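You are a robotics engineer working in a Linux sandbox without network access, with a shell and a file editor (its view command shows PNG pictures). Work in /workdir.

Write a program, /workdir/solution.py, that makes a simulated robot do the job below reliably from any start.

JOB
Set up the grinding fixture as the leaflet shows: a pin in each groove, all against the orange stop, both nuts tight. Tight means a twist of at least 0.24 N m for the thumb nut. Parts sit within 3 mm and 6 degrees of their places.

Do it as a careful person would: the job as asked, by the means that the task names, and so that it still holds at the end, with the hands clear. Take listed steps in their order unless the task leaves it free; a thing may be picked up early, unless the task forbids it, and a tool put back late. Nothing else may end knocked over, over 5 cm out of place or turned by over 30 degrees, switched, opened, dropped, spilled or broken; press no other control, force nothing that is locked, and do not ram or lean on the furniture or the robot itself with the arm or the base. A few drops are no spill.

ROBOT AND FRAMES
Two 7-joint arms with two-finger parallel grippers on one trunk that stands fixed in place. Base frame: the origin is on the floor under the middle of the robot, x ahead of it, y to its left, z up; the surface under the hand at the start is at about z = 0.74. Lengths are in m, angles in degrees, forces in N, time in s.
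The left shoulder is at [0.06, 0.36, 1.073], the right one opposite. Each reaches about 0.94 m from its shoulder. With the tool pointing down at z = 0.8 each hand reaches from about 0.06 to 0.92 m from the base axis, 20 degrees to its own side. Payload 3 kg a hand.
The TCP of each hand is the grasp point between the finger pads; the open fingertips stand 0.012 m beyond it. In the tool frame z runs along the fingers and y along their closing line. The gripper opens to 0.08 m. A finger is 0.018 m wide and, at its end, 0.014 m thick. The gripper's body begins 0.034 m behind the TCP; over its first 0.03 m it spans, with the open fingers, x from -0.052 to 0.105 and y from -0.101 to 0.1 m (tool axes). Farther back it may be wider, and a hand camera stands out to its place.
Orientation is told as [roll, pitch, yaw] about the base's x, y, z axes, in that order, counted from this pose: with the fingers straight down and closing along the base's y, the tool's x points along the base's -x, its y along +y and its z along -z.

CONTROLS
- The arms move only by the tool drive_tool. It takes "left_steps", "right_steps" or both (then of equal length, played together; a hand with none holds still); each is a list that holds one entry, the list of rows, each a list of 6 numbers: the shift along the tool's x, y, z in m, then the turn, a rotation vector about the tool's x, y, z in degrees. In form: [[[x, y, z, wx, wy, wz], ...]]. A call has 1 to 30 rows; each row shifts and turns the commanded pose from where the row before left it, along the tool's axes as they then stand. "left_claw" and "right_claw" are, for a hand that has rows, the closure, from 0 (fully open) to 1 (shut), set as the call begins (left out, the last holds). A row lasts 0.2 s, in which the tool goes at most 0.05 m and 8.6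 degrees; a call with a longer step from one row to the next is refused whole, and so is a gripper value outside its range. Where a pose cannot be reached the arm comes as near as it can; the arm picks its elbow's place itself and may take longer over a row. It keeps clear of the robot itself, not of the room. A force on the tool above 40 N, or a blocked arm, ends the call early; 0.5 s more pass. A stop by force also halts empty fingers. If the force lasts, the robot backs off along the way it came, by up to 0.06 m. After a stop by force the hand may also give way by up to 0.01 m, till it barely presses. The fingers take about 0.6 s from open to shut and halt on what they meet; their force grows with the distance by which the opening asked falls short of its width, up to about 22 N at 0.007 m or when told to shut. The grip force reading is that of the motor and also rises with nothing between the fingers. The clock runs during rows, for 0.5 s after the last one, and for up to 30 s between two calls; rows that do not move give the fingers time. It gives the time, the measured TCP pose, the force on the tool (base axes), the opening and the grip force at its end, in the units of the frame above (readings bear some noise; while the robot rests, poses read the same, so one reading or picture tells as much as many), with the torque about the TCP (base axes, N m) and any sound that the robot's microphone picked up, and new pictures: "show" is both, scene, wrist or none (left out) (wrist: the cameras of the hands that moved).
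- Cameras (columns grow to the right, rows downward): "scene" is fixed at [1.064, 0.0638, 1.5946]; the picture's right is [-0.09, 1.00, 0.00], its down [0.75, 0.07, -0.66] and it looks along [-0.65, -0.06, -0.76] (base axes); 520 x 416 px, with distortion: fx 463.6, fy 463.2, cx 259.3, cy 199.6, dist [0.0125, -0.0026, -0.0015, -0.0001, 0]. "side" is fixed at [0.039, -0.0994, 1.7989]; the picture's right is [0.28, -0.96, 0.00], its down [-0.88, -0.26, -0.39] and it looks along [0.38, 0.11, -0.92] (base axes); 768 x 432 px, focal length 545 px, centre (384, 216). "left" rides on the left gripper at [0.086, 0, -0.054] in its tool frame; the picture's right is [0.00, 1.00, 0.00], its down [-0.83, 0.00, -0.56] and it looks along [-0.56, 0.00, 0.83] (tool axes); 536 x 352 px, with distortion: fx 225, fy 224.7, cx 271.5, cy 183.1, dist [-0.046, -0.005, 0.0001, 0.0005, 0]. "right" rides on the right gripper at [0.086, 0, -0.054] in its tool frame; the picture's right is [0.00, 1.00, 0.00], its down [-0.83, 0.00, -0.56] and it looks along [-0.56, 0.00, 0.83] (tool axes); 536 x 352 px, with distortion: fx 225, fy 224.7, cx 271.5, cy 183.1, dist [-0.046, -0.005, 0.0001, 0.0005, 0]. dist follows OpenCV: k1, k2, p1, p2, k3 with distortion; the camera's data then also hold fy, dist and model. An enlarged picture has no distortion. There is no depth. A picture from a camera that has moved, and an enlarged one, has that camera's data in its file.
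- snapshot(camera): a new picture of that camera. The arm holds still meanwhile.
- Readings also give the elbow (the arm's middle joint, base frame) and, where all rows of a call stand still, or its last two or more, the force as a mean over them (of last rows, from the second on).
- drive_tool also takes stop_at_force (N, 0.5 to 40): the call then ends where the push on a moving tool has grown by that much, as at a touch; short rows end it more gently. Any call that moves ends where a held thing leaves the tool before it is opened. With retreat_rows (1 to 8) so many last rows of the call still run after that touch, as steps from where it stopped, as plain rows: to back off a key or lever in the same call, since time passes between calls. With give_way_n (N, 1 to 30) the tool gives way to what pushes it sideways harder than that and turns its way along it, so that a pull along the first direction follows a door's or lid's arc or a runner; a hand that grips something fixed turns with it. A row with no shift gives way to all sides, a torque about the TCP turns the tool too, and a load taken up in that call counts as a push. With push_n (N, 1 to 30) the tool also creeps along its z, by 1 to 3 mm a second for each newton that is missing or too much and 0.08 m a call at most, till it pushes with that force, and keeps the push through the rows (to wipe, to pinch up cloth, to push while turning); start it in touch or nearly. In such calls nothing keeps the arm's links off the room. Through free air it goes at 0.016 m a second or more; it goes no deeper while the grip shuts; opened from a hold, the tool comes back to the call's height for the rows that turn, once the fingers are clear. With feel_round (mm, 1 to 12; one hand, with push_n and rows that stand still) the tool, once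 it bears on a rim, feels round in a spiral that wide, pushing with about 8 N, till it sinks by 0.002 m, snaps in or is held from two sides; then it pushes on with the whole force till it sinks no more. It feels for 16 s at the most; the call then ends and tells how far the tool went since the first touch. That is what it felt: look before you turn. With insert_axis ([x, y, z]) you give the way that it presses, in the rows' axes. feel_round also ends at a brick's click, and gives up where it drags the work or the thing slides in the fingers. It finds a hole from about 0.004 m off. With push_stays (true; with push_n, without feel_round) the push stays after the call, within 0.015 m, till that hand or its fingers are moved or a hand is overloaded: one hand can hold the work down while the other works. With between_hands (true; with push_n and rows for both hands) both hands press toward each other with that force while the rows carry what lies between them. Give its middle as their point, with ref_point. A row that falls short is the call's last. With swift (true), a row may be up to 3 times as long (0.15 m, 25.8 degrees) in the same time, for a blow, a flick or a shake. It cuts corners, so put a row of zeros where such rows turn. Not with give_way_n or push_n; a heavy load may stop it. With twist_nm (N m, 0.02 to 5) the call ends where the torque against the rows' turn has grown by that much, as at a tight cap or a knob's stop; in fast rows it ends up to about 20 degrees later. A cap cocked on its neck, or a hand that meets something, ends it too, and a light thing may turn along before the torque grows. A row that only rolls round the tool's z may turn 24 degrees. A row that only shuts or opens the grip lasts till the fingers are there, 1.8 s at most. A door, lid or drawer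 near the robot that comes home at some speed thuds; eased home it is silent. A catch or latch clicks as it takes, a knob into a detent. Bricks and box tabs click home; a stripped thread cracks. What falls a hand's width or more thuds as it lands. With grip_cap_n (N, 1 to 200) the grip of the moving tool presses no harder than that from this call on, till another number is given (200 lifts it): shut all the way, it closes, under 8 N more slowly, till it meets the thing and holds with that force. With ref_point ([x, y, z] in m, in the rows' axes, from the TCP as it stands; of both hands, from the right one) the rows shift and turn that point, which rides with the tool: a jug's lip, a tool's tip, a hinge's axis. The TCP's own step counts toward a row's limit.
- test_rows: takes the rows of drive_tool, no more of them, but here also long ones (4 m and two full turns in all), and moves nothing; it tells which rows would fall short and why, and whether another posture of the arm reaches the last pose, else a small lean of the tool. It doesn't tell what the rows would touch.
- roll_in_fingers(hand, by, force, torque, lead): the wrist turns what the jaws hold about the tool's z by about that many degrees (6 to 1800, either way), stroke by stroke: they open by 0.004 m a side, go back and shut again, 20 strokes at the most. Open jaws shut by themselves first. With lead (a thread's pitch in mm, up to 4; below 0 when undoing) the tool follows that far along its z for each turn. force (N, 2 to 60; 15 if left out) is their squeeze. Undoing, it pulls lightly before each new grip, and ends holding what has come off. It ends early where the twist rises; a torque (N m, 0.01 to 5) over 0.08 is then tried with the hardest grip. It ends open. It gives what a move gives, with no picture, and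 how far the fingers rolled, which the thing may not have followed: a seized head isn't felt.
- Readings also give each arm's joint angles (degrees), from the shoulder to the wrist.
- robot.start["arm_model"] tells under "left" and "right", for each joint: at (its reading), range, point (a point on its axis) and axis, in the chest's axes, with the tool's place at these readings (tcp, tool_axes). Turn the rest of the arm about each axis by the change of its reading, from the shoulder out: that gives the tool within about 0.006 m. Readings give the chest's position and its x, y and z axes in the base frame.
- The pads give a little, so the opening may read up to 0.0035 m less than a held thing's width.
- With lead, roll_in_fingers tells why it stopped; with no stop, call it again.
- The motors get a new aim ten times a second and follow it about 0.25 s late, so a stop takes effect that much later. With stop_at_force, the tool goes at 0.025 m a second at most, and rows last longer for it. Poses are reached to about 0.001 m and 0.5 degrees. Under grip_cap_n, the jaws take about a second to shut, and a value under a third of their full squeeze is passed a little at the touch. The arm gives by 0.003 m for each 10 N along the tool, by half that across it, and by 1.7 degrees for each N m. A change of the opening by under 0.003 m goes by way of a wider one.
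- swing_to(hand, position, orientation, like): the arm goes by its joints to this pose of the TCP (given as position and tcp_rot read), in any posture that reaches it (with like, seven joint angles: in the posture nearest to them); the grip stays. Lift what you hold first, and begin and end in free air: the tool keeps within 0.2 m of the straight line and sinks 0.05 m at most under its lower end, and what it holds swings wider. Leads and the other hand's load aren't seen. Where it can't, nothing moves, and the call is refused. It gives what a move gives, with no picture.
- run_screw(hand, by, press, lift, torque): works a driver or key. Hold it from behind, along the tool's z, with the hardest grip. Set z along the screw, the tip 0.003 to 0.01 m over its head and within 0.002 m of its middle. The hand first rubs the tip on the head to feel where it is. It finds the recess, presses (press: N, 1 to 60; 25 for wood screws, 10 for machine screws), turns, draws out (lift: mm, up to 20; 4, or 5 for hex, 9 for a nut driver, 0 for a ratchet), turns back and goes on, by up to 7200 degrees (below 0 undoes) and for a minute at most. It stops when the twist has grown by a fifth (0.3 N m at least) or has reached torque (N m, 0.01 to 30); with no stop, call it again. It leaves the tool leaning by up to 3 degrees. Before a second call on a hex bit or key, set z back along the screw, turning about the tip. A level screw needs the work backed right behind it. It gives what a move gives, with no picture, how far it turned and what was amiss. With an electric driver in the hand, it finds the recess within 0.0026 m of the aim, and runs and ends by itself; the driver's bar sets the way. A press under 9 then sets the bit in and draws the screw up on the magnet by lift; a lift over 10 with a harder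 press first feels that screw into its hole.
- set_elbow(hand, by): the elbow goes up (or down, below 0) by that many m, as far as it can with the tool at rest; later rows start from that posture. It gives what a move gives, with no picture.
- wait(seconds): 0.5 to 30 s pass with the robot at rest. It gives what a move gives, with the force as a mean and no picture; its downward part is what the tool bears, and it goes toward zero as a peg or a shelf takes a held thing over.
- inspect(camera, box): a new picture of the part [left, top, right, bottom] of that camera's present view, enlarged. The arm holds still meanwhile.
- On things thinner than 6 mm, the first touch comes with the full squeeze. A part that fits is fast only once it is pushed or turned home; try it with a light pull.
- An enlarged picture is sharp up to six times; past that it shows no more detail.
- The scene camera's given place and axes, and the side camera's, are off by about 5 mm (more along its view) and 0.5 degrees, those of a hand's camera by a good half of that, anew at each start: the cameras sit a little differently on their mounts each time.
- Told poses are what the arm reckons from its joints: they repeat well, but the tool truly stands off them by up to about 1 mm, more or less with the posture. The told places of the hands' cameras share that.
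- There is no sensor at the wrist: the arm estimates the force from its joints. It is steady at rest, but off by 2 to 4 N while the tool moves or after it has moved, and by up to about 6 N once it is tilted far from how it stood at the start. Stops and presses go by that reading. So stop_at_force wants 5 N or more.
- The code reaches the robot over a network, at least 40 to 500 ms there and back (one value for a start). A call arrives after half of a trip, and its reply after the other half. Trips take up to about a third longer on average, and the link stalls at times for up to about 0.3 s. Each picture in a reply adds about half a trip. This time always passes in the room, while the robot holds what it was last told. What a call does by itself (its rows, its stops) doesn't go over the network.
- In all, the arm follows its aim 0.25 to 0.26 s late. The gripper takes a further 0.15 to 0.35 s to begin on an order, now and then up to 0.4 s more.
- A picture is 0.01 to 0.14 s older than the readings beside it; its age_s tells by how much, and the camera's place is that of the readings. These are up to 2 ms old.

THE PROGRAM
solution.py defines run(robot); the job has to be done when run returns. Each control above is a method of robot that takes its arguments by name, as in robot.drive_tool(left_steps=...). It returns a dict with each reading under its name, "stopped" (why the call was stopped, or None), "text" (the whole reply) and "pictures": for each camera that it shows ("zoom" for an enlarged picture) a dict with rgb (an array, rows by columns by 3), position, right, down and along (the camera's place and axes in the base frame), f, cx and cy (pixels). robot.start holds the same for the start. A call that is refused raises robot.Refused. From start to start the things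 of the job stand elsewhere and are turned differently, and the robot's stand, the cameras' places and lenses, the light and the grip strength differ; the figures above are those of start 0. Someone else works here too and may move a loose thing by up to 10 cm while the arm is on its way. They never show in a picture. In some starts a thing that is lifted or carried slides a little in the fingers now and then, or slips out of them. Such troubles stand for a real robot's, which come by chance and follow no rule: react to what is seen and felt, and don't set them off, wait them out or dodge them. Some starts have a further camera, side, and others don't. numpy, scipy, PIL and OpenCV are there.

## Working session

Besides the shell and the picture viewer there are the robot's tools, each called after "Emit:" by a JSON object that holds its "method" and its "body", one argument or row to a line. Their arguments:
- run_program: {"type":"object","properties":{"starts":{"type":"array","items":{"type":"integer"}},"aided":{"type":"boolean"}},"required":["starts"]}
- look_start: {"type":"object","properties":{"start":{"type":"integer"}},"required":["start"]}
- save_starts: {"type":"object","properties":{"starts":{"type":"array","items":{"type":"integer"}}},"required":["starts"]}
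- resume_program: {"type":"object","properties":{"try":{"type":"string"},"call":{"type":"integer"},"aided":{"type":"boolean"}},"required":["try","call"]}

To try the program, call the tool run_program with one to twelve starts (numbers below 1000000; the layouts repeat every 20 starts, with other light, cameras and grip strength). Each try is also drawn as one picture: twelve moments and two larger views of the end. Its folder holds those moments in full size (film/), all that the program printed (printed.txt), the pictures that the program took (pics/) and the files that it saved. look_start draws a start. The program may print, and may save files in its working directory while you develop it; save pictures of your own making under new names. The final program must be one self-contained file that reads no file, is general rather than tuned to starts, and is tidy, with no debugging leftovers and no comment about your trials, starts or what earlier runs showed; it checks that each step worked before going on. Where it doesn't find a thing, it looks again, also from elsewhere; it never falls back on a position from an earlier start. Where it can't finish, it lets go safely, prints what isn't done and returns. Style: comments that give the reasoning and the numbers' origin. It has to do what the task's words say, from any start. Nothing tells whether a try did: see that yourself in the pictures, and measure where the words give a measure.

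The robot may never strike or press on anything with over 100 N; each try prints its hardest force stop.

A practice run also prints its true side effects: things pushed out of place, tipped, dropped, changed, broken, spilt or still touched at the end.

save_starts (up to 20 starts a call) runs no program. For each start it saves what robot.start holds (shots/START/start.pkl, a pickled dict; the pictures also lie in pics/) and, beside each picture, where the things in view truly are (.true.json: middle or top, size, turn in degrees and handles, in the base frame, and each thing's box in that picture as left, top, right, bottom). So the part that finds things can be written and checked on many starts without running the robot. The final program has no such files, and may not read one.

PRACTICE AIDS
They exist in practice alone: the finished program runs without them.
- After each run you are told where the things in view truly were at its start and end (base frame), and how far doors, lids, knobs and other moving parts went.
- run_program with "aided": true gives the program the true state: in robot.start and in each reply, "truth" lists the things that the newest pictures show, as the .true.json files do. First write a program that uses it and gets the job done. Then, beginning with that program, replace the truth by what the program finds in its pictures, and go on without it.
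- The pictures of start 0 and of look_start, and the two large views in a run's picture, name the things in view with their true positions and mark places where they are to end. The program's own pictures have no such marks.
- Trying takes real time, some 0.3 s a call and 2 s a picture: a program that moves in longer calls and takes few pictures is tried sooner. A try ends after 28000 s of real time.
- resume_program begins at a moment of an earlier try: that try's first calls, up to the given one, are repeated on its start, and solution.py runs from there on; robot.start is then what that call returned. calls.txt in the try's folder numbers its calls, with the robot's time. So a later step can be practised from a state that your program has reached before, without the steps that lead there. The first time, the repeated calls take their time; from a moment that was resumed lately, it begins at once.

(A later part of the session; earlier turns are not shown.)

```bash
cd /workdir && cat src/g_place.py
```

```text
# ---------------------------------------------------------------------------------------------
# What is known of the table, and moving and looking over it
# ---------------------------------------------------------------------------------------------

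CLEAR_HEIGHT = PLATE_TOP + STUD_TOP + 0.016      # what is higher than this passes over the fixture
CARRY_HEIGHT = 0.022     # a load goes low, for a short fall; yet it is out of the fingers before it would drag
SEEN = 0.3               # a part that is there shows over 0.4 of its edges, bare table under 0.2
TABLE_AREA = (0.2, 1.05), (-0.65, 0.65)          # as far as the arms reach
COUNTS = {BRASS: 1, STOP: 1, VEE: 2, NUT: 2, COLLAR: 2, DOWEL: 4}      # the leaflet's list, large things first


def displacement(shape, first, second):
    """How far any corner of the thing moves from the first pose to the second."""
    return np.linalg.norm(corners(moved(first, shape.boxes)) - corners(moved(second, shape.boxes)), axis=1).max()


def over(tool, height=CLEAR_HEIGHT):
    """The pose straight above this one in which the empty hand passes over the fixture."""
    return raised(tool, max(0.05, max(height, CLEAR_HEIGHT) - corners(hand_boxes(tool, 0.04)[:6])[:, 2].min()))


class Workplace:
    def __init__(self, robot):
        self.robot = robot
        self.hands = self.right, self.left = Hand(robot, "right"), Hand(robot, "left")
        self.fixed = {}                  # the poses of plate, leaflet, rack and holder
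        self.parts, self.clutter, self.surveys = [], [], 0
        self.table, self.walls = None, []                # the lines of the table's outline; boxes past its ends

    def known(self, without=None):
        return [each for shape, pose in self.fixed.items() for each in moved(pose, shape.boxes)] \
            + [each for part in self.parts if part is not without for each in part.boxes]

    def obstacles(self, without=None):
        return self.known(without) + self.clutter + self.walls

    def blockers(self, without=None):
        """What may hide a part; a little smaller, so as not to swallow the edges that touch it."""
        return [(middle, half - 0.001) for middle, half in self.known(without)]

    def inland(self, points):
        """How far inside the table's edge each point is."""
        return -(points[..., :2] @ self.table[:, :2].T + self.table[:, 2]).max(-1)

    def other(self, hand):
        return self.left if hand is self.right else self.right

    # -- moving ---------------------------------------------------------------------------------

    def route(self, hand, goal, step, obstacles):
        """Poses that take hand and load over all things to above the goal.

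        Of a fan of curves, the one is taken that is short, low and within the arm's reach.
        """
        relief = Relief(obstacles, 0.008)
        load = moved(hand.held, hand.part.shape.boxes) if hand.part else []
        line = np.array([hand.pose] + hand.between(hand.pose, goal, count=80))
        hull = surface(finger_boxes(hand.opening if load else FULL_OPENING) + HAND_BODY + load)
        points = hull @ line[:, :3, :3].transpose(0, 2, 1) + line[:, None, :3, 3]
        options = []
        for swerve in itertools.product(np.arange(-4, 5) * 0.05, repeat=2):
            bend = np.outer(np.sin(np.linspace(0, np.pi, len(line))), (*swerve, 0))
            lift = relief.lift(points + bend[:, None]) + CARRY_HEIGHT
            if not load:
                lift = np.maximum(np.maximum(lift, CLEAR_HEIGHT - points[..., 2].min(1)), 0)
            path = line[:, :3, 3] + bend + np.outer(lift, UP)
            path[:, 2] = np.minimum(np.maximum.accumulate(path[:, 2]), np.maximum.accumulate(path[::-1, 2])[::-1])
            strides = np.linalg.norm(np.diff(path, axis=0), axis=1)
            # What falls from higher up, or near the table's edge, is more likely to get away.
            toll = 1 + (path[1:, 2] - path[:, 2].min()) / 0.04 + 20 * ramp(-self.inland(path[1:]), -0.11, 0) ** 2 \
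                if load else 1
            options.append((((strides + 0.001) * toll).sum(), strides.sum(), path))
        for _, length, path in sorted(options, key=lambda option: option[0]):
            stride = int(np.clip(80 * step / (length + 1e-6), 1, 8))
            poses = line.copy()
            poses[:, :3, 3] = path
            poses[:, 2, 3] = maximum_filter1d(path[:, 2], 2 * stride + 1)
            poses = [*poses[:-1:stride], poses[-1]]
            if all(0.215 < hand.wrist(pose)[0] < 0.718 for pose in poses[2:-2]):
                return poses
        raise Trouble("there is no free way for the %s hand" % hand.side)

    def travel(self, hand, goal, opening=None, alone=True):
        """Up, across and down to the goal.  The other arm is sent out of the way first."""
        other = self.other(hand)
        if alone:
            self.park(other)
        hand.raise_elbow()
        # With a load the arm feels its way, since a load that has slid might catch on something.
        care = {"step": 0.02, "stop_at_force": 15} if hand.part else {"step": 0.045}
        poses = self.route(hand, goal, care["step"], self.obstacles())
        stopped = opening is not None and hand.miss(poses[0]) > 0.005 and hand.move(poses.pop(0))
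        stopped = stopped or hand.move(*poses, goal, opening=opening, **care)
        if not stopped and hand.miss(goal) > 0.003:
            stopped = hand.move(goal)
        if stopped or hand.miss(goal) > 0.004:
            raise Trouble("the %s hand did not get there (%s)" % (hand.side, stopped or "out of reach"))

    def park(self, hand):
        """An arm that has run a joint to its end gets out of that by rising and swinging."""
        if hand.miss(hand.rest) > 0.01:
            try:
                self.travel(hand, hand.rest, alone=False)
            except Trouble:
                if hand.part:
                    raise
                hand.move(raised(hand.pose, max(0, 1.0 - hand.pose[2, 3])))
            if hand.askew > 12 or hand.miss(hand.rest) > 0.01:
                hand.swing_to_rest()

    # -- looking --------------------------------------------------------------------------------

    def survey(self):
        """Pictures of the whole table from 0.36 m above it, which is over the leaflet's top.

        Each survey looks from other places than the one before.
        """
        views, aside = [], (0, 0.05, -0.05)[self.surveys % 3]
        self.surveys += 1
        for hand, y in ((self.left, 0.3), (self.right, -0.3), (self.right, 0.0)):
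            for x, lean in ((0.44, 20), (0.62, 0)):
                tool, eye = tool_pose((0, 0, 0), 0, lean), np.array([x + aside, y + aside, 1.10])
                self.travel(hand, hand.within_reach(shift(*eye - (tool @ hand.mount)[:3, 3]) @ tool), FULL_OPENING)
                views += hand.look()
        keep('survey', views)  # DEV
        return views

    def calibrate(self, hand):
        """Learn where the camera sits on the hand; returns the plate's pose as this arm reckons it."""
        views, plates, rough = [], [], self.fixed[PLATE]
        for x, y, z, yaw, lean in ((-0.04, 0, 0.144, 0, 0), (-0.10, -0.08, 0.174, 0, -20), (0, -0.03, 0.164, 90, 0),
                                   (-0.07, 0.04, 0.164, 90, 25), (-0.02, -0.04, 0.174, 170, 0)):
            tool = tool_pose(rough[:3, 3] + (x, -hand.sign * y, z), -hand.sign * yaw, lean)
            self.travel(hand, hand.within_reach(tool))
            view = hand.look(corners(moved(rough, [box(PLATE_X, PLATE_Y, (0, 0))])))
            plate, _ = search_pose(view, PLATE, rough, (0.014, 0.014, 0.008, 0, 0, 3), pitch=0.002)
            plate, share = fit_pose([view], PLATE, plate, (0.004, 0.004, 0.004, 1, 1, 1),
                                    windows=(2, 1.5, 1, 0.7, 0.5, 0.4, 0.4))
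            keep('cal', [view], PLATE, plate, share=share)  # DEV
            if share > 0.65:
                views.append(view)
                plates.append(plate)
        if len(views) < 3:
            raise Trouble("the %s camera does not see the plate well" % hand.side)
        hand.mount, plate, residual = solve_mount(views, plates, hand.mount, rough)
        dev('CAL', hand.side, len(views), residual * 1e3, plate[:3, 3] * 1e3, rotation_vector(plate))  # DEV
        return flat(*plate[:3, 3], heading(plate))

    def spot(self, views, shape, count):
        """Poses of up to so many things of this shape that stand on the table and are not known yet."""
        chart, found = Chart(views, *TABLE_AREA, 0.0015 if shape.round else 0.003), []
        for colour, x, y, yaw in chart.find(LOOKS[shape], count + 3, self.known(), 0.3):
            pose, edges = flat(x, y, TABLE, yaw), []
            near = sorted(views, key=lambda v: -len(v.edges(shape, pose, ())[0]) / v.pixel_size(pose[:3, 3]))[:2]
            if not shape.round:
                pose, _ = search_pose(near[0], shape, pose, (0.018, 0.018, 0, 0, 0, 5), pitch=0.002)
            for view in reversed(near):  # other things of that size and colour do not have these edges
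                pose, score = search_pose(view, shape, pose, (0.002, 0.002, 0, 0, 0, 0 if shape.round else 1))
                edges.append(score)
            dev('EDGES', shape.name, colour, edges, pose[:2, 3] * 1e3, heading(pose))  # DEV
            found.append((colour ** 2 * max(edges), pose))
        poses = []
        for score, pose in sorted(found, key=lambda each: -each[0]):
            if score > 0.15 and all(clearance(moved(pose, shape.boxes), moved(each, shape.boxes)) > -0.003 for each in poses):
                poses.append(pose)
        return poses[:count]

    def find_everything(self):
        views = self.survey()
        self.fixed, self.parts = {}, []
        chart = Chart(views, *TABLE_AREA, 0.003)
        for shape, height, least in ((PLATE, PLATE_TOP, 0.45), (LEAFLET, TABLE, 0.7)):
            for _, x, y, yaw in chart.find(LOOKS[shape], 1, self.known(), least):
                self.fixed[shape] = flat(x, y, height, yaw)
        if PLATE not in self.fixed:
            raise Trouble("the plate is not in sight")
        plates = [self.calibrate(hand) for hand in self.hands]
        self.fixed[PLATE] = flat(*plates[0][:2, 3], PLATE_TOP, heading(plates[0]))
        for hand, plate in zip(self.hands, plates):
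            hand.frame = self.fixed[PLATE] @ inverse(plate) @ hand.frame
        for _, x, y, yaw in chart.find(LOOKS[LEAFLET], 1, least=0.7):      # again, now that the cameras are known
            self.fixed[LEAFLET] = flat(x, y, TABLE, yaw)
        for again in (False, True):
            views = self.survey() if again else views
            for shape, count in {RACK: 1, HOLDER: 1, **COUNTS}.items():
                count -= sum(part.shape is shape for part in self.parts) + (shape in self.fixed)
                for pose in self.spot(views, shape, count) if count else ():
                    if shape in COUNTS:
                        self.parts.append(Part(shape, pose))
                    else:
                        self.fixed[shape] = pose
                    if shape is RACK:
                        self.parts += [Part(PIN, pose @ shift(0, y, RACK_BED)) for y in RACK_PLACES]
            if len(self.parts) == sum(COUNTS.values()) + len(RACK_PLACES):
                break
        if RACK not in self.fixed:
            raise Trouble("the pin rack is not in sight")
        self.map_clutter(Chart(views, *TABLE_AREA, 0.003))

    def map_clutter(self, chart):
        outline_points, self.clutter = chart.table_and_clutter(self.known())
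        self.table = ConvexHull(outline_points).equations
        # What lies beyond the table's ends is not surveyed, so it is taken as solid.
        ends = min(outline_points[:, 1].min(), -0.51) - 0.03, max(outline_points[:, 1].max(), 0.51) + 0.03
        self.walls = [box((0, 1.2), (y, 1.3 * y), (TABLE, TABLE + 0.9)) for y in ends]
        dev('CLUTTER', outline_points.min(0), outline_points.max(0), [(np.round(m[:2, 3] * 100).astype(int).tolist(), np.round(h * 200).astype(int).tolist()) for m, h in self.clutter])  # DEV

    def look_round(self, target, radius, count, details=()):
        """Pictures of a ball round the target from as many different sides as the nearer arm reaches.

        details are sets of points, of which close-ups are taken as well.
        """
        options, obstacles = [], self.obstacles()
        distance = max(0.19, 2.1 * radius)       # the picture spans 26 degrees above and below its middle
        for hand, yaw, lean in itertools.product(self.hands, range(0, 360, 30), (0, 20)):
            tool = tool_pose((0, 0, 0), yaw, lean)
            camera = tool @ hand.mount
            sight = camera[:3, :3] @ unit(np.array([0, -0.23, 1]))
            tool = shift(*target - distance * sight - camera[:3, 3]) @ tool
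            if hand.strain(tool) < 1 and clearance(hand_boxes(tool, FULL_OPENING), obstacles) > 0.02 \
                    and not hidden(target - distance * sight, target, moved(self.fixed.get(LEAFLET, shift(x=9)), LEAFLET.boxes)):
                options.append((hand, tool, sight))
        if not options:
            return []
        hand = max(self.hands, key=lambda each: sum(option[0] is each for option in options)
                   * (1 + each.sign * target[1] / 0.2))
        options = [option[1:] for option in options if option[0] is hand]
        chosen = [min(options, key=lambda option: option[1][2] + option[0][0, 3] / 10)]      # the steepest first
        while len(chosen) < count:
            chosen.append(min(options, key=lambda option: max(option[1] @ sight for _, sight in chosen)))
        views = []
        for tool, _ in sorted(chosen, key=lambda option: hand.yaw(option[0])):
            self.travel(hand, tool, FULL_OPENING)
            views.append(hand.look(target + radius * np.vstack([np.eye(3), -np.eye(3)]) @ (tool @ hand.mount)[:3, :3].T))
            views += [hand.look(points) for points in details]
        return views

    def carry_along(self, shape, pose, parts):
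        """Note a new pose of the plate or the rack, and of the parts on it."""
        for part in parts:
            part.pose = pose @ inverse(self.fixed[shape]) @ part.pose
        self.fixed[shape] = pose

    def measure_rack(self):
        """Measure the rack and its pins from near by; the ends of the pins are not in line."""
        rough = self.fixed[RACK]
        pins = [part for part in self.parts if part.shape is PIN and not part.placed
                and clearance(part.boxes, moved(rough, RACK.boxes)) < 0]
        if not pins:
            return
        hand = self.left if rough[1, 3] > 0 else self.right
        self.travel(hand, flat(*rough[:3, 3], wrap(heading(rough), 180)) @ tool_pose((-0.03, 0, 0.15), 0), FULL_OPENING)
        view = hand.look_at(RACK, rough, 0.025)
        rack, _ = search_pose(view, RACK, rough, (0.02, 0.02, 0, 0, 0, 8), pitch=0.002)
        rack, share = fit_pose([view], RACK, rack, (0.003, 0.003, 0.0005, 0, 0, 2), windows=(1.5, 1, 0.6, 0.4, 0.3, 0.25))
        keep('rack', [view], RACK, rack, share=share)  # DEV
        dev('RACK', share, delta(rough, rack))  # DEV
        if share < SEEN:
            views = self.survey()
            self.carry_along(RACK, shift(x=9) @ rough, pins)         # so that it does not hide itself
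            self.carry_along(RACK, (self.spot(views, RACK, 1) + [rough])[0], pins)
            raise Trouble("the rack is not where it was")
        self.carry_along(RACK, rack, pins)
        for part in pins:
            pose, _ = search_pose(view, PIN, part.pose, (0.006, 0, 0, 0, 0, 0), pitch=0.0005)
            part.pose, share = fit_pose([view], PIN, pose, (0.001, 0.0003, 0, 0, 0, 0))
            dev('PIN', share, delta(pose, part.pose))  # DEV

    def measure_fixture(self):
        """After a mishap: the plate is not fastened, and a falling part may have knocked others out."""
        old, placed = self.fixed[PLATE], [part for part in self.parts if part.placed]
        views = self.look_round(old[:3, 3], 0.105, 3)
        if not views:
            raise Trouble("no camera gets a look at the plate")
        covers = [(middle, half - 0.001) for part in placed for middle, half in part.boxes]
        starts = [old] + [search_pose(view, PLATE, old, (0.036, 0.036, 0, 0, 0, 10), covers, 0.003)[0] for view in views]
        fits = [fit_pose(views, PLATE, start, (0.003, 0.003, 0, 0, 0, 2), moved(start @ inverse(old), covers),
                         windows=(2.5, 1.5, 1, 0.7, 0.5, 0.4, 0.4)) for start in starts]
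        plate, share = max(fits, key=lambda fit: fit[1])
        keep('plate', views, PLATE, plate, share=share)  # DEV
        dev('PLATE', share, delta(old, plate))  # DEV
        if share < SEEN:
            raise Trouble("the plate is not where it was")
        if displacement(PLATE, old, plate) > 0.0008:            # less than that is this measurement's own error
            self.carry_along(PLATE, plate, placed)
        for part in placed:
            others = self.blockers(part)
            shown, whole = (sum(len(view.edges(part.shape, part.pose, boxes)[0]) for view in views) for boxes in (others, ()))
            share = best_fit(views, part.shape, [part.pose], (0.001, 0.001, 0.0005, 2, 0, 0.5), others)[1]
            dev('AUDIT', part.shape.name, shown / max(whole, 1), share)  # DEV
            if shown > 0.5 * whole and share < SEEN:
                part.lose(part.pose)
```

```bash
cd /workdir && ls runs | grep ^028; grep -n -E "TROUBLE|SEEK|FORCED|PUT|PLAN|NEW" runs/028*72*/dev.txt | cut -c1-170 | head -60
```

```text
028_start60
028_start62
028_start63
028_start66
028_start68
028_start69
028_start71
028_start72
028_start73
028_start75
028_start77
028_start79
64:PLAN dowel right 3.043 [ 0.    0.   30.89] lean 30.000 at [440.    7.5 740. ]
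87:PLAN dowel left 3.200 [ 0.    0.   30.89] lean 30.000 at [485.  72. 740.]
106:PLAN dowel left 3.683 [ 0.    0.   30.89] lean 30.000 at [519.5 176.5 740. ]
124:PLAN dowel left 3.097 [ 0.    0.   30.89] lean 30.000 at [535.5 236.5 740. ]
142:PLAN vee bar right 0.144 [ 0.  0. 19.] lean -0.000 at [ 612.   -329.03  740.  ]
160:PLAN vee bar right 0.231 [ 0.  0. 19.] lean -0.000 at [ 737.57 -382.18  740.  ]
165:TROUBLE the vee bar is not where it was
192:SEEK vee bar [ 737.03 -381.91  760.  ] 0.115 (1.02, 0, '[ 688. -453.  739.]') (0.84, 0, '[ 690. -452.  739.]') (0.82, 0, '[ 680. -445.  740.]')
199:SEEK vee bar [ 687.74 -453.12  750.5 ] 0.040 (1.11, 0, '[ 688. -453.  740.]') (0.87, 0, '[ 681. -445.  740.]') (0.86, 0, '[ 695. -461.  740.]')
200:PLAN vee bar right 0.246 [ 0.  0. 19.] lean -0.000 at [ 687.89 -453.13  740.  ]
210:TROUBLE the vee bar slipped out of the fingers
238:SEEK vee bar [ 636.19 -408.49  760.  ] 0.115 (1.04, 1, '[ 672. -402.  739.]') (0.77, 1, '[ 672. -402.  739.]') (0.75, 2, '[ 672. -402.  737.]')
243:SEEK vee bar [ 672.14 -401.91  748.81] 0.040 (1.03, 1, '[ 672. -402.  739.]') (0.71, 1, '[ 671. -402.  740.]') (0.68, 2, '[ 671. -402.  738.]')
244:PLAN vee bar right 0.257 [ 0.    0.   18.38] lean -10.000 at [ 671.52 -402.18  740.  ]
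251:PUT vee bar 0.745 2 [ 630. -325.  740.] -90.000
258:PLAN vee bar right 0.809 [ 8.    0.   88.56] lean 70.000 at [ 630.32 -325.85  740.  ]
272:TROUBLE the fingers missed the vee bar
301:SEEK vee bar [ 630.26 -326.2   760.  ] 0.115 (0.84, 3, '[ 631. -326.  740.]') (0.8, 3, '[ 631. -326.  740.]') (0.8, 3, '[ 631. -326.  740.]')
307:SEEK vee bar [ 631.02 -326.32  827.81] 0.040 (0.82, 3, '[ 630. -326.  740.]') (0.81, 3, '[ 630. -326.  740.]') (0.72, 3, '[ 632. -325.  741.]')
308:PLAN vee bar right 0.840 [ 8.    0.   88.56] lean 70.000 at [ 630.38 -326.26  740.  ]
312:TROUBLE the right hand did not get there (out of reach)
340:PLAN vee bar right 0.840 [ 8.    0.   88.56] lean 70.000 at [ 630.38 -326.26  740.  ]
347:TROUBLE the right hand did not get there (out of reach)
375:PLAN vee bar right 0.840 [ 8.    0.   88.56] lean 70.000 at [ 630.38 -326.26  740.  ]
382:TROUBLE the right hand did not get there (out of reach)
410:PLAN vee bar right 0.840 [ 8.    0.   88.56] lean 70.000 at [ 630.38 -326.26  740.  ]
417:TROUBLE the right hand did not get there (out of reach)
445:PLAN vee bar right 0.840 [ 8.    0.   88.56] lean 70.000 at [ 630.38 -326.26  740.  ]
452:TROUBLE the right hand did not get there (out of reach)
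480:PLAN vee bar right 0.840 [ 8.    0.   88.56] lean 70.000 at [ 630.38 -326.26  740.  ]
487:TROUBLE the right hand did not get there (out of reach)
515:PLAN vee bar right 0.840 [ 8.    0.   88.56] lean 70.000 at [ 630.38 -326.26  740.  ]
522:TROUBLE the right hand did not get there (out of reach)
550:PLAN vee bar right 0.840 [ 8.    0.   88.56] lean 70.000 at [ 630.38 -326.26  740.  ]
557:TROUBLE the right hand did not get there (out of reach)
585:PLAN vee bar right 0.840 [ 8.    0.   88.56] lean 70.000 at [ 630.38 -326.26  740.  ]
592:TROUBLE the right hand did not get there (out of reach)
```

```bash
cd /workdir && sed -n 244,275p runs/028_start72/dev.txt | cut -c1-230; echo; sed -n 306,316p runs/028_start72/dev.txt | cut -c1-230; sed -n 340,348p runs/028_start72/dev.txt | cut -c1-230; cat src/z_dev.py
```

```text
PLAN vee bar right 0.257 [ 0.    0.   18.38] lean -10.000 at [ 671.52 -402.18  740.  ]
   #196 t587 r [ 670.8 -402.8  855.1] [0.2, -10.0, 142.4] F [0.2, -2.1, -0.6] w 0.029 J [-28, 34, 24, 106, -11, 52, -141] E [29, -44, 129] {'right_claw': 0.6375}  
LOOK1 vee bar 0.696 [ 0.55  0.03 -0.04][-0.    0.    0.12]
   #198 t589 r [ 671.6 -401.9  785.9] [0.2, -10.0, 142.4] F [1.0, -2.7, -1.7] w 0.029 J [-26, 42, 22, 104, -14, 46, -140] E [32, -45, 126] {}  
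LOOK2 vee bar 0.856 [ 0.13  0.09 -0.03][ 0.    0.   -0.02]
   #200 t592 r [ 670.5 -401.6  758.5] [0.2, -10.0, 142.4] F [1.1, -2.0, -0.8] w 0.029 J [-25, 45, 21, 104, -15, 43, -139] E [32, -45, 124] {'stop_at_force': 10}  
   #201 t593 r [ 670.6 -401.6  758.7] [0.3, -10.0, 142.3] F [1.4, -1.4, -0.1] w 0.022 J [-25, 45, 21, 104, -15, 43, -139] E [32, -45, 124] {'right_claw': 1.0}  
PUT vee bar 0.745 2 [ 630. -325.  740.] -90.000
   #202 t595 r [ 670.6 -401.7  758.7] [0.1, -10.1, 142.4] F [0.4, -1.2, 3.3] w 0.022 J [-18, 44, 14, 104, -7, 42, -144] E [33, -43, 125] ELBOW  
   #203 t603 r [ 647.8 -363.8  845.9] [0.0, 40.4, 12.6] F [-1.8, -5.1, -7.2] w 0.022 J [15, 50, -18, 77, 4, 94, -15] E [35, -31, 121] {'stop_at_force': 15}  
   #204 t609 r [ 629.  -334.6  848.3] [-0.5, 79.9, -90.5] F [-2.0, 3.2, -5.2] w 0.022 J [-7, 45, -12, 104, 76, 96, 29] E [34, -41, 124] {'stop_at_force': 15}  
   #205 t613 r [ 630.4 -334.9  827. ] [-0.3, 79.9, -90.3] F [-2.4, 1.7, -3.9] w 0.022 J [-7, 48, -12, 102, 76, 96, 28] E [34, -41, 123] {'stop_at_force': 6} stopped in row 14 (right hand): the force on the tool changed by as much 
   #206 t614 r [ 630.5 -334.9  827.2] [-0.3, 79.9, -90.3] F [-2.2, 1.9, 0.3] w 0.029 J [-7, 48, -12, 102, 76, 96, 28] E [34, -41, 123] {'right_claw': 0.6375}  
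   #207 t616 r [ 630.5 -334.9  936.1] [-0.5, 79.9, -90.5] F [-1.8, 0.6, -0.4] w 0.029 J [-7, 34, -12, 108, 74, 98, 35] E [30, -41, 129] {}  
PLAN vee bar right 0.809 [ 8.    0.   88.56] lean 70.000 at [ 630.32 -325.85  740.  ]
   #208 t618 r [ 630.4 -335.   948.9] [-0.4, 79.9, -90.4] F [-1.3, 1.1, 0.4] w 0.029 J [-7, 32, -12, 109, 74, 98, 36] E [29, -41, 130] {}  
   #209 t625 r [ 589.5 -328.8  949.6] [-0.3, 72.4, 112.4] F [1.1, -0.3, 1.4] w 0.027 J [12, 16, 11, 130, -82, 78, -35] E [22, -31, 135] {'right_claw': 0.6625000000000001}  
      TEXT right hand out of reach, approached as far as the arm can: row 10 (row 10: joint 5 at its end (1 is at the shoulder); short by 0.004 m and 6.0 degrees)
   #210 t628 r [ 619.6 -326.8  939.9] [0.6, 70.1, 175.2] F [1.7, 3.3, 1.8] w 0.027 J [1, 8, 4, 141, -164, 39, -10] E [18, -35, 138] {'right_claw': 0.6625000000000001}  
      TEXT right hand out of reach, approached as far as the arm can: row 1 (row 1: joint 5 at its end (1 is at the shoulder); short by 0.004 m and 5.0 degrees)
   #211 t629 r [ 619.6 -326.3  940.1] [0.6, 70.1, 175.1] F [1.7, 3.5, 1.7] w 0.027 J [1, 8, 4, 141, -164, 39, -10] E [18, -35, 138] {}  
LOOK1 vee bar 0.745 [ 0.06  0.35 -0.27][0.   0.   0.23]
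      TEXT right hand out of reach, approached as far as the arm can: row 1 (row 1: joint 5 at its end (1 is at the shoulder); short by 0.003 m and 6.0 degrees)
   #213 t631 r [ 619.6 -326.3  940.1] [0.6, 70.1, 175.1] F [2.0, 3.3, 1.5] w 0.027 J [1, 8, 4, 141, -164, 39, -10] E [18, -35, 138] {}  
      TEXT right hand out of reach, approached as far as the arm can: row 1 (row 1: joint 5 at its end (1 is at the shoulder); short by 0.006 m and 0.0 degrees)
   #214 t632 r [ 619.7 -325.5  936.8] [0.6, 70.1, 175.1] F [2.1, 4.3, 2.9] w 0.027 J [-11, 8, 16, 141, -163, 40, -12] E [19, -36, 137] {'stop_at_force': 10}  
   #215 t633 r [ 619.7 -325.7  936.7] [0.6, 70.1, 175.1] F [1.8, 4.1, 2.8] w 0.000 J [-11, 8, 16, 141, -164, 40, -12] E [19, -36, 137] {'right_claw': 1.0}  
   #216 t635 r [ 619.7 -325.7  936.7] [0.6, 70.1, 175.1] F [1.7, 4.4, 2.6] w 0.027 J [-11, 8, 16, 141, -164, 40, -12] E [19, -36, 137] {'right_claw': 0.6625000000000001}  
TROUBLE the fingers missed the vee bar
   #217 t643 r [ 595.5 -143.6  917.5] [0.1, 19.4, 48.0] F [-0.6, -5.0, -1.6] w 0.080 J [0, 28, 28, 104, -21, 71, -11] E [27, -32, 132] {'right_claw': 0.0}  
   #218 t646 r [586.7 -75.  905.5] [0.0, -0.2, 0.2] F [0.0, -1.2, 1.5] w 0.080 J [6, 23, 23, 116, -13, 43, 37] E [25, -31, 134] {'right_claw': 0.0}  
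   #220 t648 r [586.7 -74.9 905.5] [0.0, -0.2, 0.2] F [0.1, -1.4, 1.5] w 0.080 J [6, 23, 23, 116, -13, 43, 37] E [25, -31, 134] ELBOW  

   #245 t736 r [ 575.  -327.8  995.6] [-0.1, 19.8, 179.7] F [-1.0, -0.3, 1.4] w 0.080 J [-2, -6, 6, 145, -2, 21, -174] E [11, -35, 140] {'right_claw': 0.0}  
SEEK vee bar [ 631.02 -326.32  827.81] 0.040 (0.82, 3, '[ 630. -326.  740.]') (0.81, 3, '[ 630. -326.  740.]') (0.72, 3, '[ 632. -325.  741.]')
PLAN vee bar right 0.840 [ 8.    0.   88.56] lean 70.000 at [ 630.38 -326.26  740.  ]
   #247 t746 r [ 621.  -326.8  944.2] [0.2, 68.1, -179.4] F [1.5, 1.6, 2.8] w 0.027 J [95, -60, -99, 143, -164, 47, -71] E [16, -63, 122] {'right_claw': 0.6625000000000001}  
      TEXT right hand out of reach, approached as far as the arm can: row 1 (row 1: joint 5 at its end (1 is at the shoulder); short by 0.006 m and 2.0 degrees)
   #248 t747 r [ 621.  -326.8  944.2] [0.2, 68.1, -179.3] F [1.6, 1.7, 2.4] w 0.027 J [95, -60, -99, 143, -164, 47, -71] E [16, -63, 122] {}  
TROUBLE the right hand did not get there (out of reach)
   #249 t748 r [ 621.1 -326.3  944.5] [0.1, 68.1, -179.4] F [1.8, 0.8, 3.5] w 0.027 J [95, -58, -99, 143, -164, 46, -69] E [17, -63, 123] ELBOW  
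   #250 t755 r [ 431.3 -385.9 1055.3] [-0.1, 18.8, 49.5] F [0.2, -1.6, -0.5] w 0.027 J [81, -58, -62, 138, -51, 102, -6] E [9, -62, 127] {}  
   #251 t759 r [ 359.4 -409.7 1078.7] [0.0, 0.0, -0.2] F [-0.1, -1.5, 1.0] w 0.027 J [53, -72, -47, 154, -44, 91, 34] E [-6, -62, 122] {}  
   #252 t762 r [ 360.4 -409.7 1079.9] [-0.1, 0.0, 0.3] F [-0.2, -1.5, 2.5] w 0.027 J [-9, -46, 0, 158, 0, 68, -9] E [-11, -33, 135] SWING  
PLAN vee bar right 0.840 [ 8.    0.   88.56] lean 70.000 at [ 630.38 -326.26  740.  ]
   #267 t805 l [ 358.   409.1 1080.5] [-0.1, 0.0, 0.4] F [0.3, -0.3, -2.2] w 0.080 J [1, -47, -10, 158, -8, 69, -2] E [-12, 38, 135] {}  
   #268 t813 r [ 550.6 -349.3  991.5] [-0.3, 50.5, 130.5] F [2.7, 0.8, 2.4] w 0.027 J [3, -7, 7, 146, -80, 41, -57] E [10, -35, 140] {'right_claw': 0.6625000000000001}  
      TEXT right hand out of reach, approached as far as the arm can: row 12 (row 12: joint 5 at its end (1 is at the shoulder); short by 0.011 m and 0.0 degrees)
   #269 t818 r [ 620.4 -326.2  950.3] [0.1, 69.5, 179.1] F [-0.9, 2.1, 4.2] w 0.027 J [-84, 54, 81, 143, -164, 48, -63] E [17, -61, 125] {'right_claw': 0.6625000000000001}  
      TEXT right hand out of reach, approached as far as the arm can: row 1 (row 1: joint 5 at its end (1 is at the shoulder); short by 0.012 m and 2.0 degrees)
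   #270 t819 r [ 620.5 -326.1  950.4] [0.0, 69.5, 179.0] F [-0.9, 1.1, 3.3] w 0.027 J [-85, 58, 81, 144, -164, 49, -67] E [17, -63, 123] {}  
TROUBLE the right hand did not get there (out of reach)
   #271 t821 r [ 620.5 -326.   950.3] [-0.2, 69.5, 178.9] F [-0.4, 1.4, 3.2] w 0.027 J [-83, 49, 81, 143, -164, 46, -59] E [17, -60, 127] ELBOW  


# DEV-ONLY
import pickle, time, traceback
DEV_LOG, DEV_VIEWS = [], []
def fmt(v): return np.array2string(np.asarray(v, float), precision=2, suppress_small=True, max_line_width=300)
def dev(*a): DEV_LOG.append(' '.join(fmt(x) if isinstance(x, np.ndarray) else ('%.3f' % x if isinstance(x, float) else str(x)) for x in a))
DEV_CALLS = [0]
def trace(hand, options):
    r = hand.reading; s = hand.side
    dev('   #%d' % DEV_CALLS[0], 't%.0f' % r['time_s'], s[0], np.array(r[s + '_position']) * 1e3, r[s + '_tcp_rot'], 'F', r[s + '_contact_force'], 'w', r[s + '_grip_width'], 'J', np.round(r[s + '_joint angles']).astype(int).tolist(), 'E', np.round(np.array(r[s + '_elbow']) * 100).astype(int).tolist(), options, (r['stopped'] or '').replace('the commanded pose now lies on the row', '').replace("'s line, as far along as the tool got", ''), r.get('sound') or r.get('sounds') or '')
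def delta(a, b):
    d = inverse(a) @ b
    return fmt(d[:3, 3] * 1e3) + fmt(rotation_vector(d))
def keep(tag, views, shape=None, pose=None, **more):
    for v in views:
        DEV_VIEWS.append(dict(tag=tag, png=cv2.imencode('.png', v.rgb.astype(np.uint8))[1], f=v.focal, cx=v.centre[0], cy=v.centre[1], side=v.hand.side, tool=v.tool, opening=v.opening, mount=v.hand.mount, plate=None, told=v.told, shape=shape and shape.name, pose=pose, call=DEV_CALLS[0], **more))
class Counting:
    def __init__(s, robot): s.robot = robot; s.start = robot.start; s.Refused = robot.Refused
    def __getattr__(s, k):
        def f(**kw):
            DEV_CALLS[0] += 1
            r = getattr(s.robot, k)(**kw)
            for line in r['text'].split('\n'):
                if any(w in line.lower() for w in ('sound', 'heard', 'rolled', 'felt', 'short', 'slip')): dev('      TEXT', line[:300])
            return r
        return f
real_run = run
def run(robot):
    t0 = time.time()
    try: real_run(Counting(robot))
    except Exception: dev(traceback.format_exc()); print(traceback.format_exc()[-200:])
    finally:
        dev('real time', time.time() - t0, 'cpu', time.process_time())
        open('dev.txt', 'w').write('\n'.join(DEV_LOG) + '\n'); pickle.dump(DEV_VIEWS, open('views.pkl', 'wb'))
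```

```bash
cd /workdir && cat src/a_head.py
```

```text
"""Set up the grinding fixture in the order of the leaflet.

Dowels, vee bars, stop, pins, brass bar, collars, thumb nuts.  Only the two hand cameras are used:
they survey the table, are calibrated on the base plate, and measure each part on the table, in the
fingers and in its place by fitting its edges.  Lengths are in m, angles in degrees unless said.
"""
import itertools

import cv2
import numpy as np
from scipy.ndimage import maximum_filter1d
from scipy.optimize import least_squares
from scipy.spatial import ConvexHull
from scipy.spatial.transform import Rotation

TABLE = 0.740                    # height of the table, from the job's description
UP = np.array([0.0, 0.0, 1.0])


class Trouble(Exception):
    """A step did not work out; the message says how."""


# ---------------------------------------------------------------------------------------------
# Poses (4 x 4 matrices) and boxes
# ---------------------------------------------------------------------------------------------

def shift(x=0.0, y=0.0, z=0.0):
    pose = np.eye(4)
    pose[:3, 3] = x, y, z
    return pose


def turn(x=0.0, y=0.0, z=0.0):
    """Turn by a rotation vector in degrees."""
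    pose = np.eye(4)
    pose[:3, :3] = Rotation.from_rotvec([x, y, z], degrees=True).as_matrix()
    return pose


def flat(x, y, z, yaw=0.0):
    """Pose of something that stands level."""
    return shift(x, y, z) @ turn(z=yaw)


def raised(pose, by):
    return shift(z=by) @ pose


def inverse(pose):
    return np.linalg.inv(pose)


def apply(pose, points):
    return np.asarray(points, float) @ pose[:3, :3].T + pose[:3, 3]


def rotation_vector(pose):
    return Rotation.from_matrix(pose[:3, :3]).as_rotvec(degrees=True)


def heading(pose):
    """Direction of the pose's x axis, seen from above."""
    return np.degrees(np.arctan2(pose[1, 0], pose[0, 0]))


def wrap(angle, period=360.0):
    return (angle + period / 2) % period - period / 2


def unit(vectors):
    return vectors / (np.linalg.norm(vectors, axis=-1, keepdims=True) + 1e-12)


DOWNWARD = np.diag([-1.0, 1.0, -1.0, 1.0])       # the tool's axes at roll = pitch = yaw = 0


def tool_pose(position, yaw, lean=0.0):
    """The tool, turned about the vertical and leaning about its closing line."""
    return flat(*position, yaw) @ turn(y=lean) @ DOWNWARD


def box(x, y, z):
    """A box from its three spans, as (pose of the middle, half sizes)."""
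    spans = np.array([x, y, z], float)
    return shift(*spans.mean(1)), abs(spans[:, 1] - spans[:, 0]) / 2


def moved(pose, boxes):
    return [(pose @ middle, half) for middle, half in boxes]


def corners(boxes):
    signs = np.array(list(itertools.product((-1, 1), repeat=3)))
    return np.vstack([apply(middle, signs * half) for middle, half in boxes])


def clearance(first, second):
    """Least gap between two sets of boxes, by their separating axes (never over-estimated)."""
    if not first or not second:
        return 1.0
    (pose_a, half_a), (pose_b, half_b) = (map(np.array, zip(*boxes)) for boxes in (first, second))
    apart = pose_b[None, :, :3, 3] - pose_a[:, None, :3, 3]
    rough = np.linalg.norm(apart, axis=2) - np.add.outer(*(np.linalg.norm(h, axis=1) for h in (half_a, half_b)))
    i, j = np.nonzero(rough < 0.05)                # only near pairs are worth the exact test
    if len(i) == 0:
        return 0.05
    a, b = pose_a[i, :3, :3].transpose(0, 2, 1), pose_b[j, :3, :3].transpose(0, 2, 1)
    axes = unit(np.concatenate([a, b, np.cross(a[:, :, None], b[:, None]).reshape(-1, 9, 3)], 1))
    gaps = abs(axes @ apart[i, j][..., None]) - abs(axes @ a.transpose(0, 2, 1)) @ half_a[i][..., None] \
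        - abs(axes @ b.transpose(0, 2, 1)) @ half_b[j][..., None]
    gaps[np.linalg.norm(axes, axis=2) < 0.5] = -1.0      # parallel edges give no axis
    return min(0.05, gaps.max(1).min())


def entering(starts, ends, middle, half):
    """At what share of its way each line enters the box; infinite if it does not."""
    into = inverse(middle)
    starts = apply(into, starts)
    way = apply(into, ends) - starts + 1e-12
    low, high = (-half - starts) / way, (half - starts) / way
    enter, leave = np.minimum(low, high).max(-1), np.maximum(low, high).min(-1)
    return np.where((enter < leave) & (leave > 0), enter, np.inf)


def hidden(eye, points, boxes):
    """Which of the points have one of the boxes between them and the eye."""
    return np.any([entering(eye, points, *each) < 1 for each in boxes], 0)


def surface(boxes, spacing=0.011):
    """Points all over the faces of the boxes."""
    points = []
    for middle, half in boxes:
        grid = np.array(list(itertools.product(*(np.linspace(-1, 1, int(2 * h / spacing) + 2) for h in half))))
        points.append(apply(middle, grid[abs(grid).max(1) == 1] * half))
    return np.vstack(points)


class Relief:
    """The heights of the things on the table, each widened by a margin, on a 4 mm grid."""
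    CELL, CORNER, SIZE = 0.004, np.array([-0.1, -0.9]), (360, 450)

    def __init__(self, boxes, margin):
        self.heights = np.full(self.SIZE, TABLE)
        for middle, half in boxes:
            half = half + margin * (1 - abs(middle[2, :3]))
            cells = self.cells(corners([(middle, half)]))
            i, j = np.mgrid[cells[0].min():cells[0].max() + 1, cells[1].min():cells[1].max() + 1]
            floor = np.dstack([np.dstack([i, j]) * self.CELL + self.CORNER, np.full(i.shape, TABLE)])
            self.heights[i, j] = np.maximum(self.heights[i, j], TABLE + 1 - entering(floor + UP, floor, middle, half))

    def cells(self, points):
        cells = np.clip(np.rint((points[..., :2] - self.CORNER) / self.CELL).astype(int), 0, np.array(self.SIZE) - 1)
        return cells[..., 0], cells[..., 1]

    def under(self, points):
        return self.heights[self.cells(points)]

    def lift(self, points):
        """By how much a set of points has to rise to lie on top of all things."""
        return (self.under(points) - points[..., 2]).max(-1)


def finger_boxes(opening):
    """The fingers in the tool frame: 14 mm thick at the pads, 26 mm thick farther up."""
    inner = opening / 2
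    return [box((-wide, wide), (side * inner, side * (inner + thick)), z)
            for side in (-1, 1)
            for wide, thick, z in ((0.009, 0.0145, (-0.005, 0.012)), (0.010, 0.0205, (-0.013, -0.005)),
                                   (0.0105, 0.026, (-0.034, -0.013)))]


# The rest of the hand in the tool frame: body, connector, camera, wrist with its lug.
HAND_BODY = [box((-0.021, 0.021), (-0.102, 0.102), (-0.110, -0.034)),
             box((-0.052, -0.020), (-0.017, 0.017), (-0.080, -0.043)),
             box((0.020, 0.108), (-0.015, 0.015), (-0.085, -0.047)),
             box((-0.050, 0.050), (-0.090, 0.090), (-0.160, -0.107)),
             box((-0.060, 0.060), (-0.060, 0.060), (-0.280, -0.160))]


def hand_boxes(tool, opening):
    return moved(tool, finger_boxes(opening) + HAND_BODY)
```

```bash
cd /workdir && grep -n -E "TROUBLE|SEEK|FORCED|PUT|PLAN|NEW|AUDIT|PLATE " runs/028_start60/dev.txt | cut -c1-150 | awk 'NR>6' | head -90
```

```text
124:AUDIT dowel 0.797 0.703
139:SEEK dowel [479.29 -28.22 760.  ] 0.115 (0.68, 0, '[470.  -9. 756.]') (0.36, 1, '[468.   3. 758.]') (0.32, 1, '[478.  -8. 754.]')
147:SEEK dowel [469.82  -9.36 772.33] 0.020 (0.68, 0, '[469.  -9. 757.]') (0.39, 1, '[470. -20. 755.]') (0.37, 1, '[461. -25. 752.]')
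148:PLAN dowel right 3.089 [ 0.    0.   30.89] lean 30.000 at [469.49  -9.15 756.79]
167:PLAN dowel left 3.096 [ 0.    0.   30.89] lean 30.000 at [614. 419. 740.]
186:PLAN vee bar right 0.196 [ 0.  0. 19.] lean -0.000 at [ 499.64 -353.14  740.  ]
205:PLAN vee bar right 1.275 [ 0.  0. 19.] lean -0.000 at [ 320.35 -195.03  740.  ]
223:PLAN stop right 0.090 [ 0.  0. 36.] lean -0.000 at [ 420.34 -174.51  740.  ]
256:PLAN pin left 1.451 [-69.   0.   7.] lean -0.000 at [542.7  350.28 763.9 ]
280:PLAN pin left 1.608 [-69.   0.   7.] lean -0.000 at [539.3  321.69 763.9 ]
291:FORCED pin 9 43 [489.85 243.66 798.9 ]
292:TROUBLE the pin slipped out of the fingers
298:PLATE 0.854 [ 0.17 -0.04  0.  ][-0.   -0.    0.03]
299:AUDIT pin 0.920 0.722
300:AUDIT stop 0.937 0.824
301:AUDIT vee bar 0.974 0.826
302:AUDIT vee bar 0.972 0.739
303:AUDIT dowel 0.000 0.000
304:AUDIT dowel 0.000 0.000
305:AUDIT dowel 0.000 0.000
306:AUDIT dowel 0.000 0.000
318:SEEK pin [489.85 243.66 760.  ] 0.115 (0.48, 0, '[491. 245. 770.]') (0.25, 0, '[555. 287. 760.]') (0.2, 0, '[552. 291. 764.]')
323:SEEK pin [490.85 244.9  773.53] 0.040 (0.44, 0, '[490. 244. 769.]') (0.42, 0, '[496. 241. 769.]') (0.41, 0, '[484. 249. 767.]')
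328:SEEK pin [555.02 287.34 762.75] 0.040 (0.2, 0, '[558. 280. 765.]') (0.17, 0, '[558. 288. 763.]') (0.12, 0, '[564. 288. 762.]')
340:NEW [ 434.    276.    902.    452.    908.   -446.   1024.   -212.    529.85   24.84  523.46  283.16]
347:SEEK pin [523.46 283.16 760.  ] 0.115 (0.45, 0, '[491. 245. 771.]') (0.19, 0, '[557. 288. 763.]') (0.19, 0, '[493. 248. 769.]')
352:SEEK pin [491.1  244.88 774.37] 0.040 (0.48, 0, '[491. 244. 770.]') (0.4, 0, '[483. 250. 767.]') (0.24, 0, '[491. 246. 767.]')
357:SEEK pin [557.08 288.83 766.25] 0.040 (0.21, 0, '[560. 279. 764.]') (0.18, 0, '[553. 290. 766.]') (0.16, 0, '[566. 285. 757.]')
363:SEEK pin [434. 276. 760.] 0.115 (0.37, 0, '[491. 245. 771.]') (0.22, 0, '[546. 288. 768.]') (0.21, 0, '[547. 289. 770.]')
368:SEEK pin [491.16 245.24 774.06] 0.040 (0.49, 0, '[491. 244. 770.]') (0.39, 0, '[484. 251. 766.]') (0.33, 0, '[472. 260. 769.]')
373:SEEK pin [546.2  287.64 771.24] 0.040 (0.21, 0, '[558. 277. 766.]') (0.18, 0, '[551. 288. 764.]') (0.17, 0, '[555. 289. 763.]')
379:SEEK pin [529.85  24.84 760.  ] 0.115 (0.29, 0, '[557.  41. 763.]') (0.27, 0, '[553.  50. 754.]') (0.25, 0, '[551.  39. 756.]')
384:SEEK pin [557.34  41.96 765.79] 0.040 (0.2, 0, '[552.  50. 754.]') (0.17, 0, '[596.  50. 754.]') (0.1, 0, '[558.  43. 764.]')
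389:SEEK pin [902. 452. 760.] 0.115 (0.54, 0, '[799. 436. 742.]') (0.53, 0, '[1003.  465.  742.]') (0.4, 0, '[866. 470. 739.]')
393:SEEK pin [799.17 436.42 745.32] 0.040 (0.43, 0, '[798. 438. 741.]') (0.41, 0, '[803. 436. 740.]') (0.39, 0, '[800. 438. 740.]')
394:SEEK pin [1003.44  465.15  745.3 ] 0.040
395:SEEK pin [866.21 470.27 742.16] 0.040
396:SEEK pin [1024. -212.  760.] 0.115
403:SEEK pin [ 908. -446.  760.] 0.115 (0.42, 0, '[ 885. -351.  741.]') (0.4, 0, '[ 857. -411.  741.]') (0.4, 0, '[ 885. -345.  740.]')
407:SEEK pin [ 885.17 -351.1   744.02] 0.040 (0.35, 0, '[ 849. -361.  741.]') (0.35, 0, '[ 875. -373.  742.]') (0.32, 0, '[ 848. -364.  740.]')
411:SEEK pin [ 857.38 -411.3   744.21] 0.040 (0.38, 0, '[ 829. -402.  742.]') (0.37, 0, '[ 856. -415.  741.]') (0.35, 0, '[ 850. -386.  740.]')
418:SEEK pin [ 822.85 -395.03  743.23] 0.040 (0.25, 0, '[ 861. -405.  740.]') (0.24, 0, '[ 861. -394.  743.]') (0.22, 0, '[ 861. -399.  741.]')
428:PLAN pin left 6.300 [-73.     0.    13.88] lean -10.000 at [490.74 244.26 770.29]
453:PLAN pin left 1.514 [-69.   0.   7.] lean -0.000 at [515.78 270.48 763.94]
479:PLAN pin left 0.295 [-69.   0.   7.] lean -0.000 at [527.57 296.23 763.94]
504:PLAN pin left 2.534 [-69.   0.   7.] lean -0.000 at [501.57 216.55 763.94]
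529:PLAN pin left 0.806 [-73.   0.   7.] lean -0.000 at [513.48 241.2  763.94]
564:PLAN brass bar right 0.940 [ 0.  0. 18.] lean -0.000 at [ 627.22 -225.57  740.  ]
578:FORCED brass bar 28 32 [536.12  14.39 848.13]
579:TROUBLE the brass bar slipped out of the fingers
586:PLATE 0.820 [ 0.09 -0.2   0.  ][-0.    0.    0.04]
587:AUDIT pin 0.920 0.5714639
588:AUDIT pin 0.923 0.683
589:AUDIT pin 0.922 0.730
590:AUDIT pin 0.920 0.706
591:AUDIT pin 0.920 0.7584176
592:AUDIT pin 0.919 0.716
593:AUDIT stop 0.937 0.830
594:AUDIT vee bar 0.855 0.757
595:AUDIT vee bar 0.857 0.226
596:AUDIT dowel 0.815 0.177
597:AUDIT dowel 0.000 0.000
598:AUDIT dowel 0.792 0.053
599:AUDIT dowel 0.000 0.000
607:SEEK dowel [568.05 -51.19 760.  ] 0.115 (0.34, 0, '[539. -50. 755.]') (0.33, 0, '[536. -60. 757.]') (0.33, 1, '[546.  49. 769.]')
612:SEEK dowel [539.97 -50.04 770.45] 0.020 (0.37, 0, '[543. -40. 754.]') (0.37, 1, '[541. -61. 750.]') (0.37, 1, '[532. -39. 755.]')
619:SEEK dowel [544.87  44.88 772.08] 0.020 (0.37, 0, '[550.  53. 750.]') (0.33, 0, '[550.  63. 752.]') (0.32, 1, '[549.  51. 774.]')
624:SEEK dowel [583.36  39.06 775.05] 0.020 (0.38, 0, '[583.  25. 753.]') (0.31, 0, '[573.  24. 754.]') (0.31, 1, '[585.  52. 777.]')
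636:NEW [ 872.    450.    896.   -412.    529.85   24.84  523.36  283.08]
644:SEEK dowel [529.85  24.84 760.  ] 0.115 (0.36, 1, '[558.  98. 756.]') (0.34, 1, '[519.  89. 758.]') (0.34, 1, '[519.  89. 757.]')
649:SEEK dowel [557.52  97.77 761.41] 0.020 (0.41, 0, '[564. 109. 753.]') (0.41, 0, '[575. 109. 753.]') (0.43, 1, '[574. 110. 751.]')
654:SEEK dowel [518.54  89.01 762.7 ] 0.020 (0.41, 1, '[523.  90. 753.]') (0.36, 1, '[500.  96. 773.]') (0.35, 1, '[519.  88. 761.]')
663:SEEK dowel [529.29 -59.22 771.47] 0.020 (0.47, 1, '[520. -41. 760.]') (0.46, 1, '[520. -41. 760.]') (0.37, 0, '[540. -49. 756.]')
673:SEEK dowel [523.36 283.08 760.  ] 0.115 (0.35, 1, '[497. 352. 764.]') (0.33, 1, '[489. 324. 767.]') (0.31, 1, '[559. 245. 765.]')
678:SEEK dowel [497.11 350.92 769.45] 0.020 (0.34, 1, '[497. 362. 770.]') (0.32, 1, '[490. 339. 767.]') (0.31, 1, '[489. 339. 770.]')
683:SEEK dowel [489.38 324.1  772.17] 0.020 (0.32, 1, '[490. 338. 767.]') (0.32, 1, '[486. 327. 764.]') (0.32, 1, '[481. 312. 767.]')
688:SEEK dowel [558.69 244.7  770.12] 0.020 (0.32, 1, '[560. 243. 769.]') (0.28, 1, '[558. 243. 769.]') (0.23, 1, '[558. 244. 771.]')
694:SEEK dowel [ 896. -412.  760.] 0.115 (0.71, 0, '[ 895. -465.  742.]') (0.59, 0, '[ 821. -346.  739.]') (0.57, 1, '[ 821. -344.  740.]')
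695:SEEK dowel [ 894.93 -462.07  757.15] 0.020
699:SEEK dowel [ 820.65 -345.41  754.57] 0.020 (0.39, 1, '[ 839. -344.  742.]') (0.4, 0, '[ 825. -344.  742.]') (0.38, 1, '[ 837. -349.  741.]')
700:SEEK dowel [ 909.88 -378.29  756.09] 0.020
701:SEEK dowel [872. 450. 760.] 0.115
708:SEEK dowel [568.15 100.73 760.  ] 0.115 (0.53, 0, '[574. 109. 751.]') (0.39, 0, '[563. 108. 753.]') (0.41, 1, '[570. 108. 754.]')
713:SEEK dowel [573.84 108.03 766.59] 0.020 (0.5, 0, '[563. 108. 752.]') (0.47, 0, '[574. 109. 752.]') (0.44, 1, '[572. 108. 751.]')
718:SEEK dowel [525.08  89.97 776.06] 0.020 (0.37, 1, '[519.  90. 759.]') (0.35, 1, '[544.  88. 767.]') (0.37, 1, '[519.  90. 755.]')
726:SEEK dowel [576.42  -7.6  794.4 ] 0.020 (0.4, 0, '[573. -18. 755.]') (0.35, 0, '[583. -18. 758.]') (0.32, 1, '[583. -23. 777.]')
739:NEW [ 896.    452.    906.   -414.    894.   -514.    529.85   24.84  523.36  283.08]
745:SEEK dowel [529.85  24.84 760.  ] 0.115 (0.46, 1, '[559.  98. 758.]') (0.38, 1, '[519.  89. 760.]') (0.38, 1, '[519.  89. 760.]')
750:SEEK dowel [559.14  97.53 763.44] 0.020 (0.44, 0, '[575. 110. 752.]') (0.4, 0, '[564. 109. 754.]') (0.41, 1, '[573. 110. 752.]')
755:SEEK dowel [518.7   88.93 765.38] 0.020 (0.42, 1, '[523.  90. 752.]') (0.37, 0, '[520. 101. 751.]') (0.39, 1, '[520.  88. 762.]')
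```

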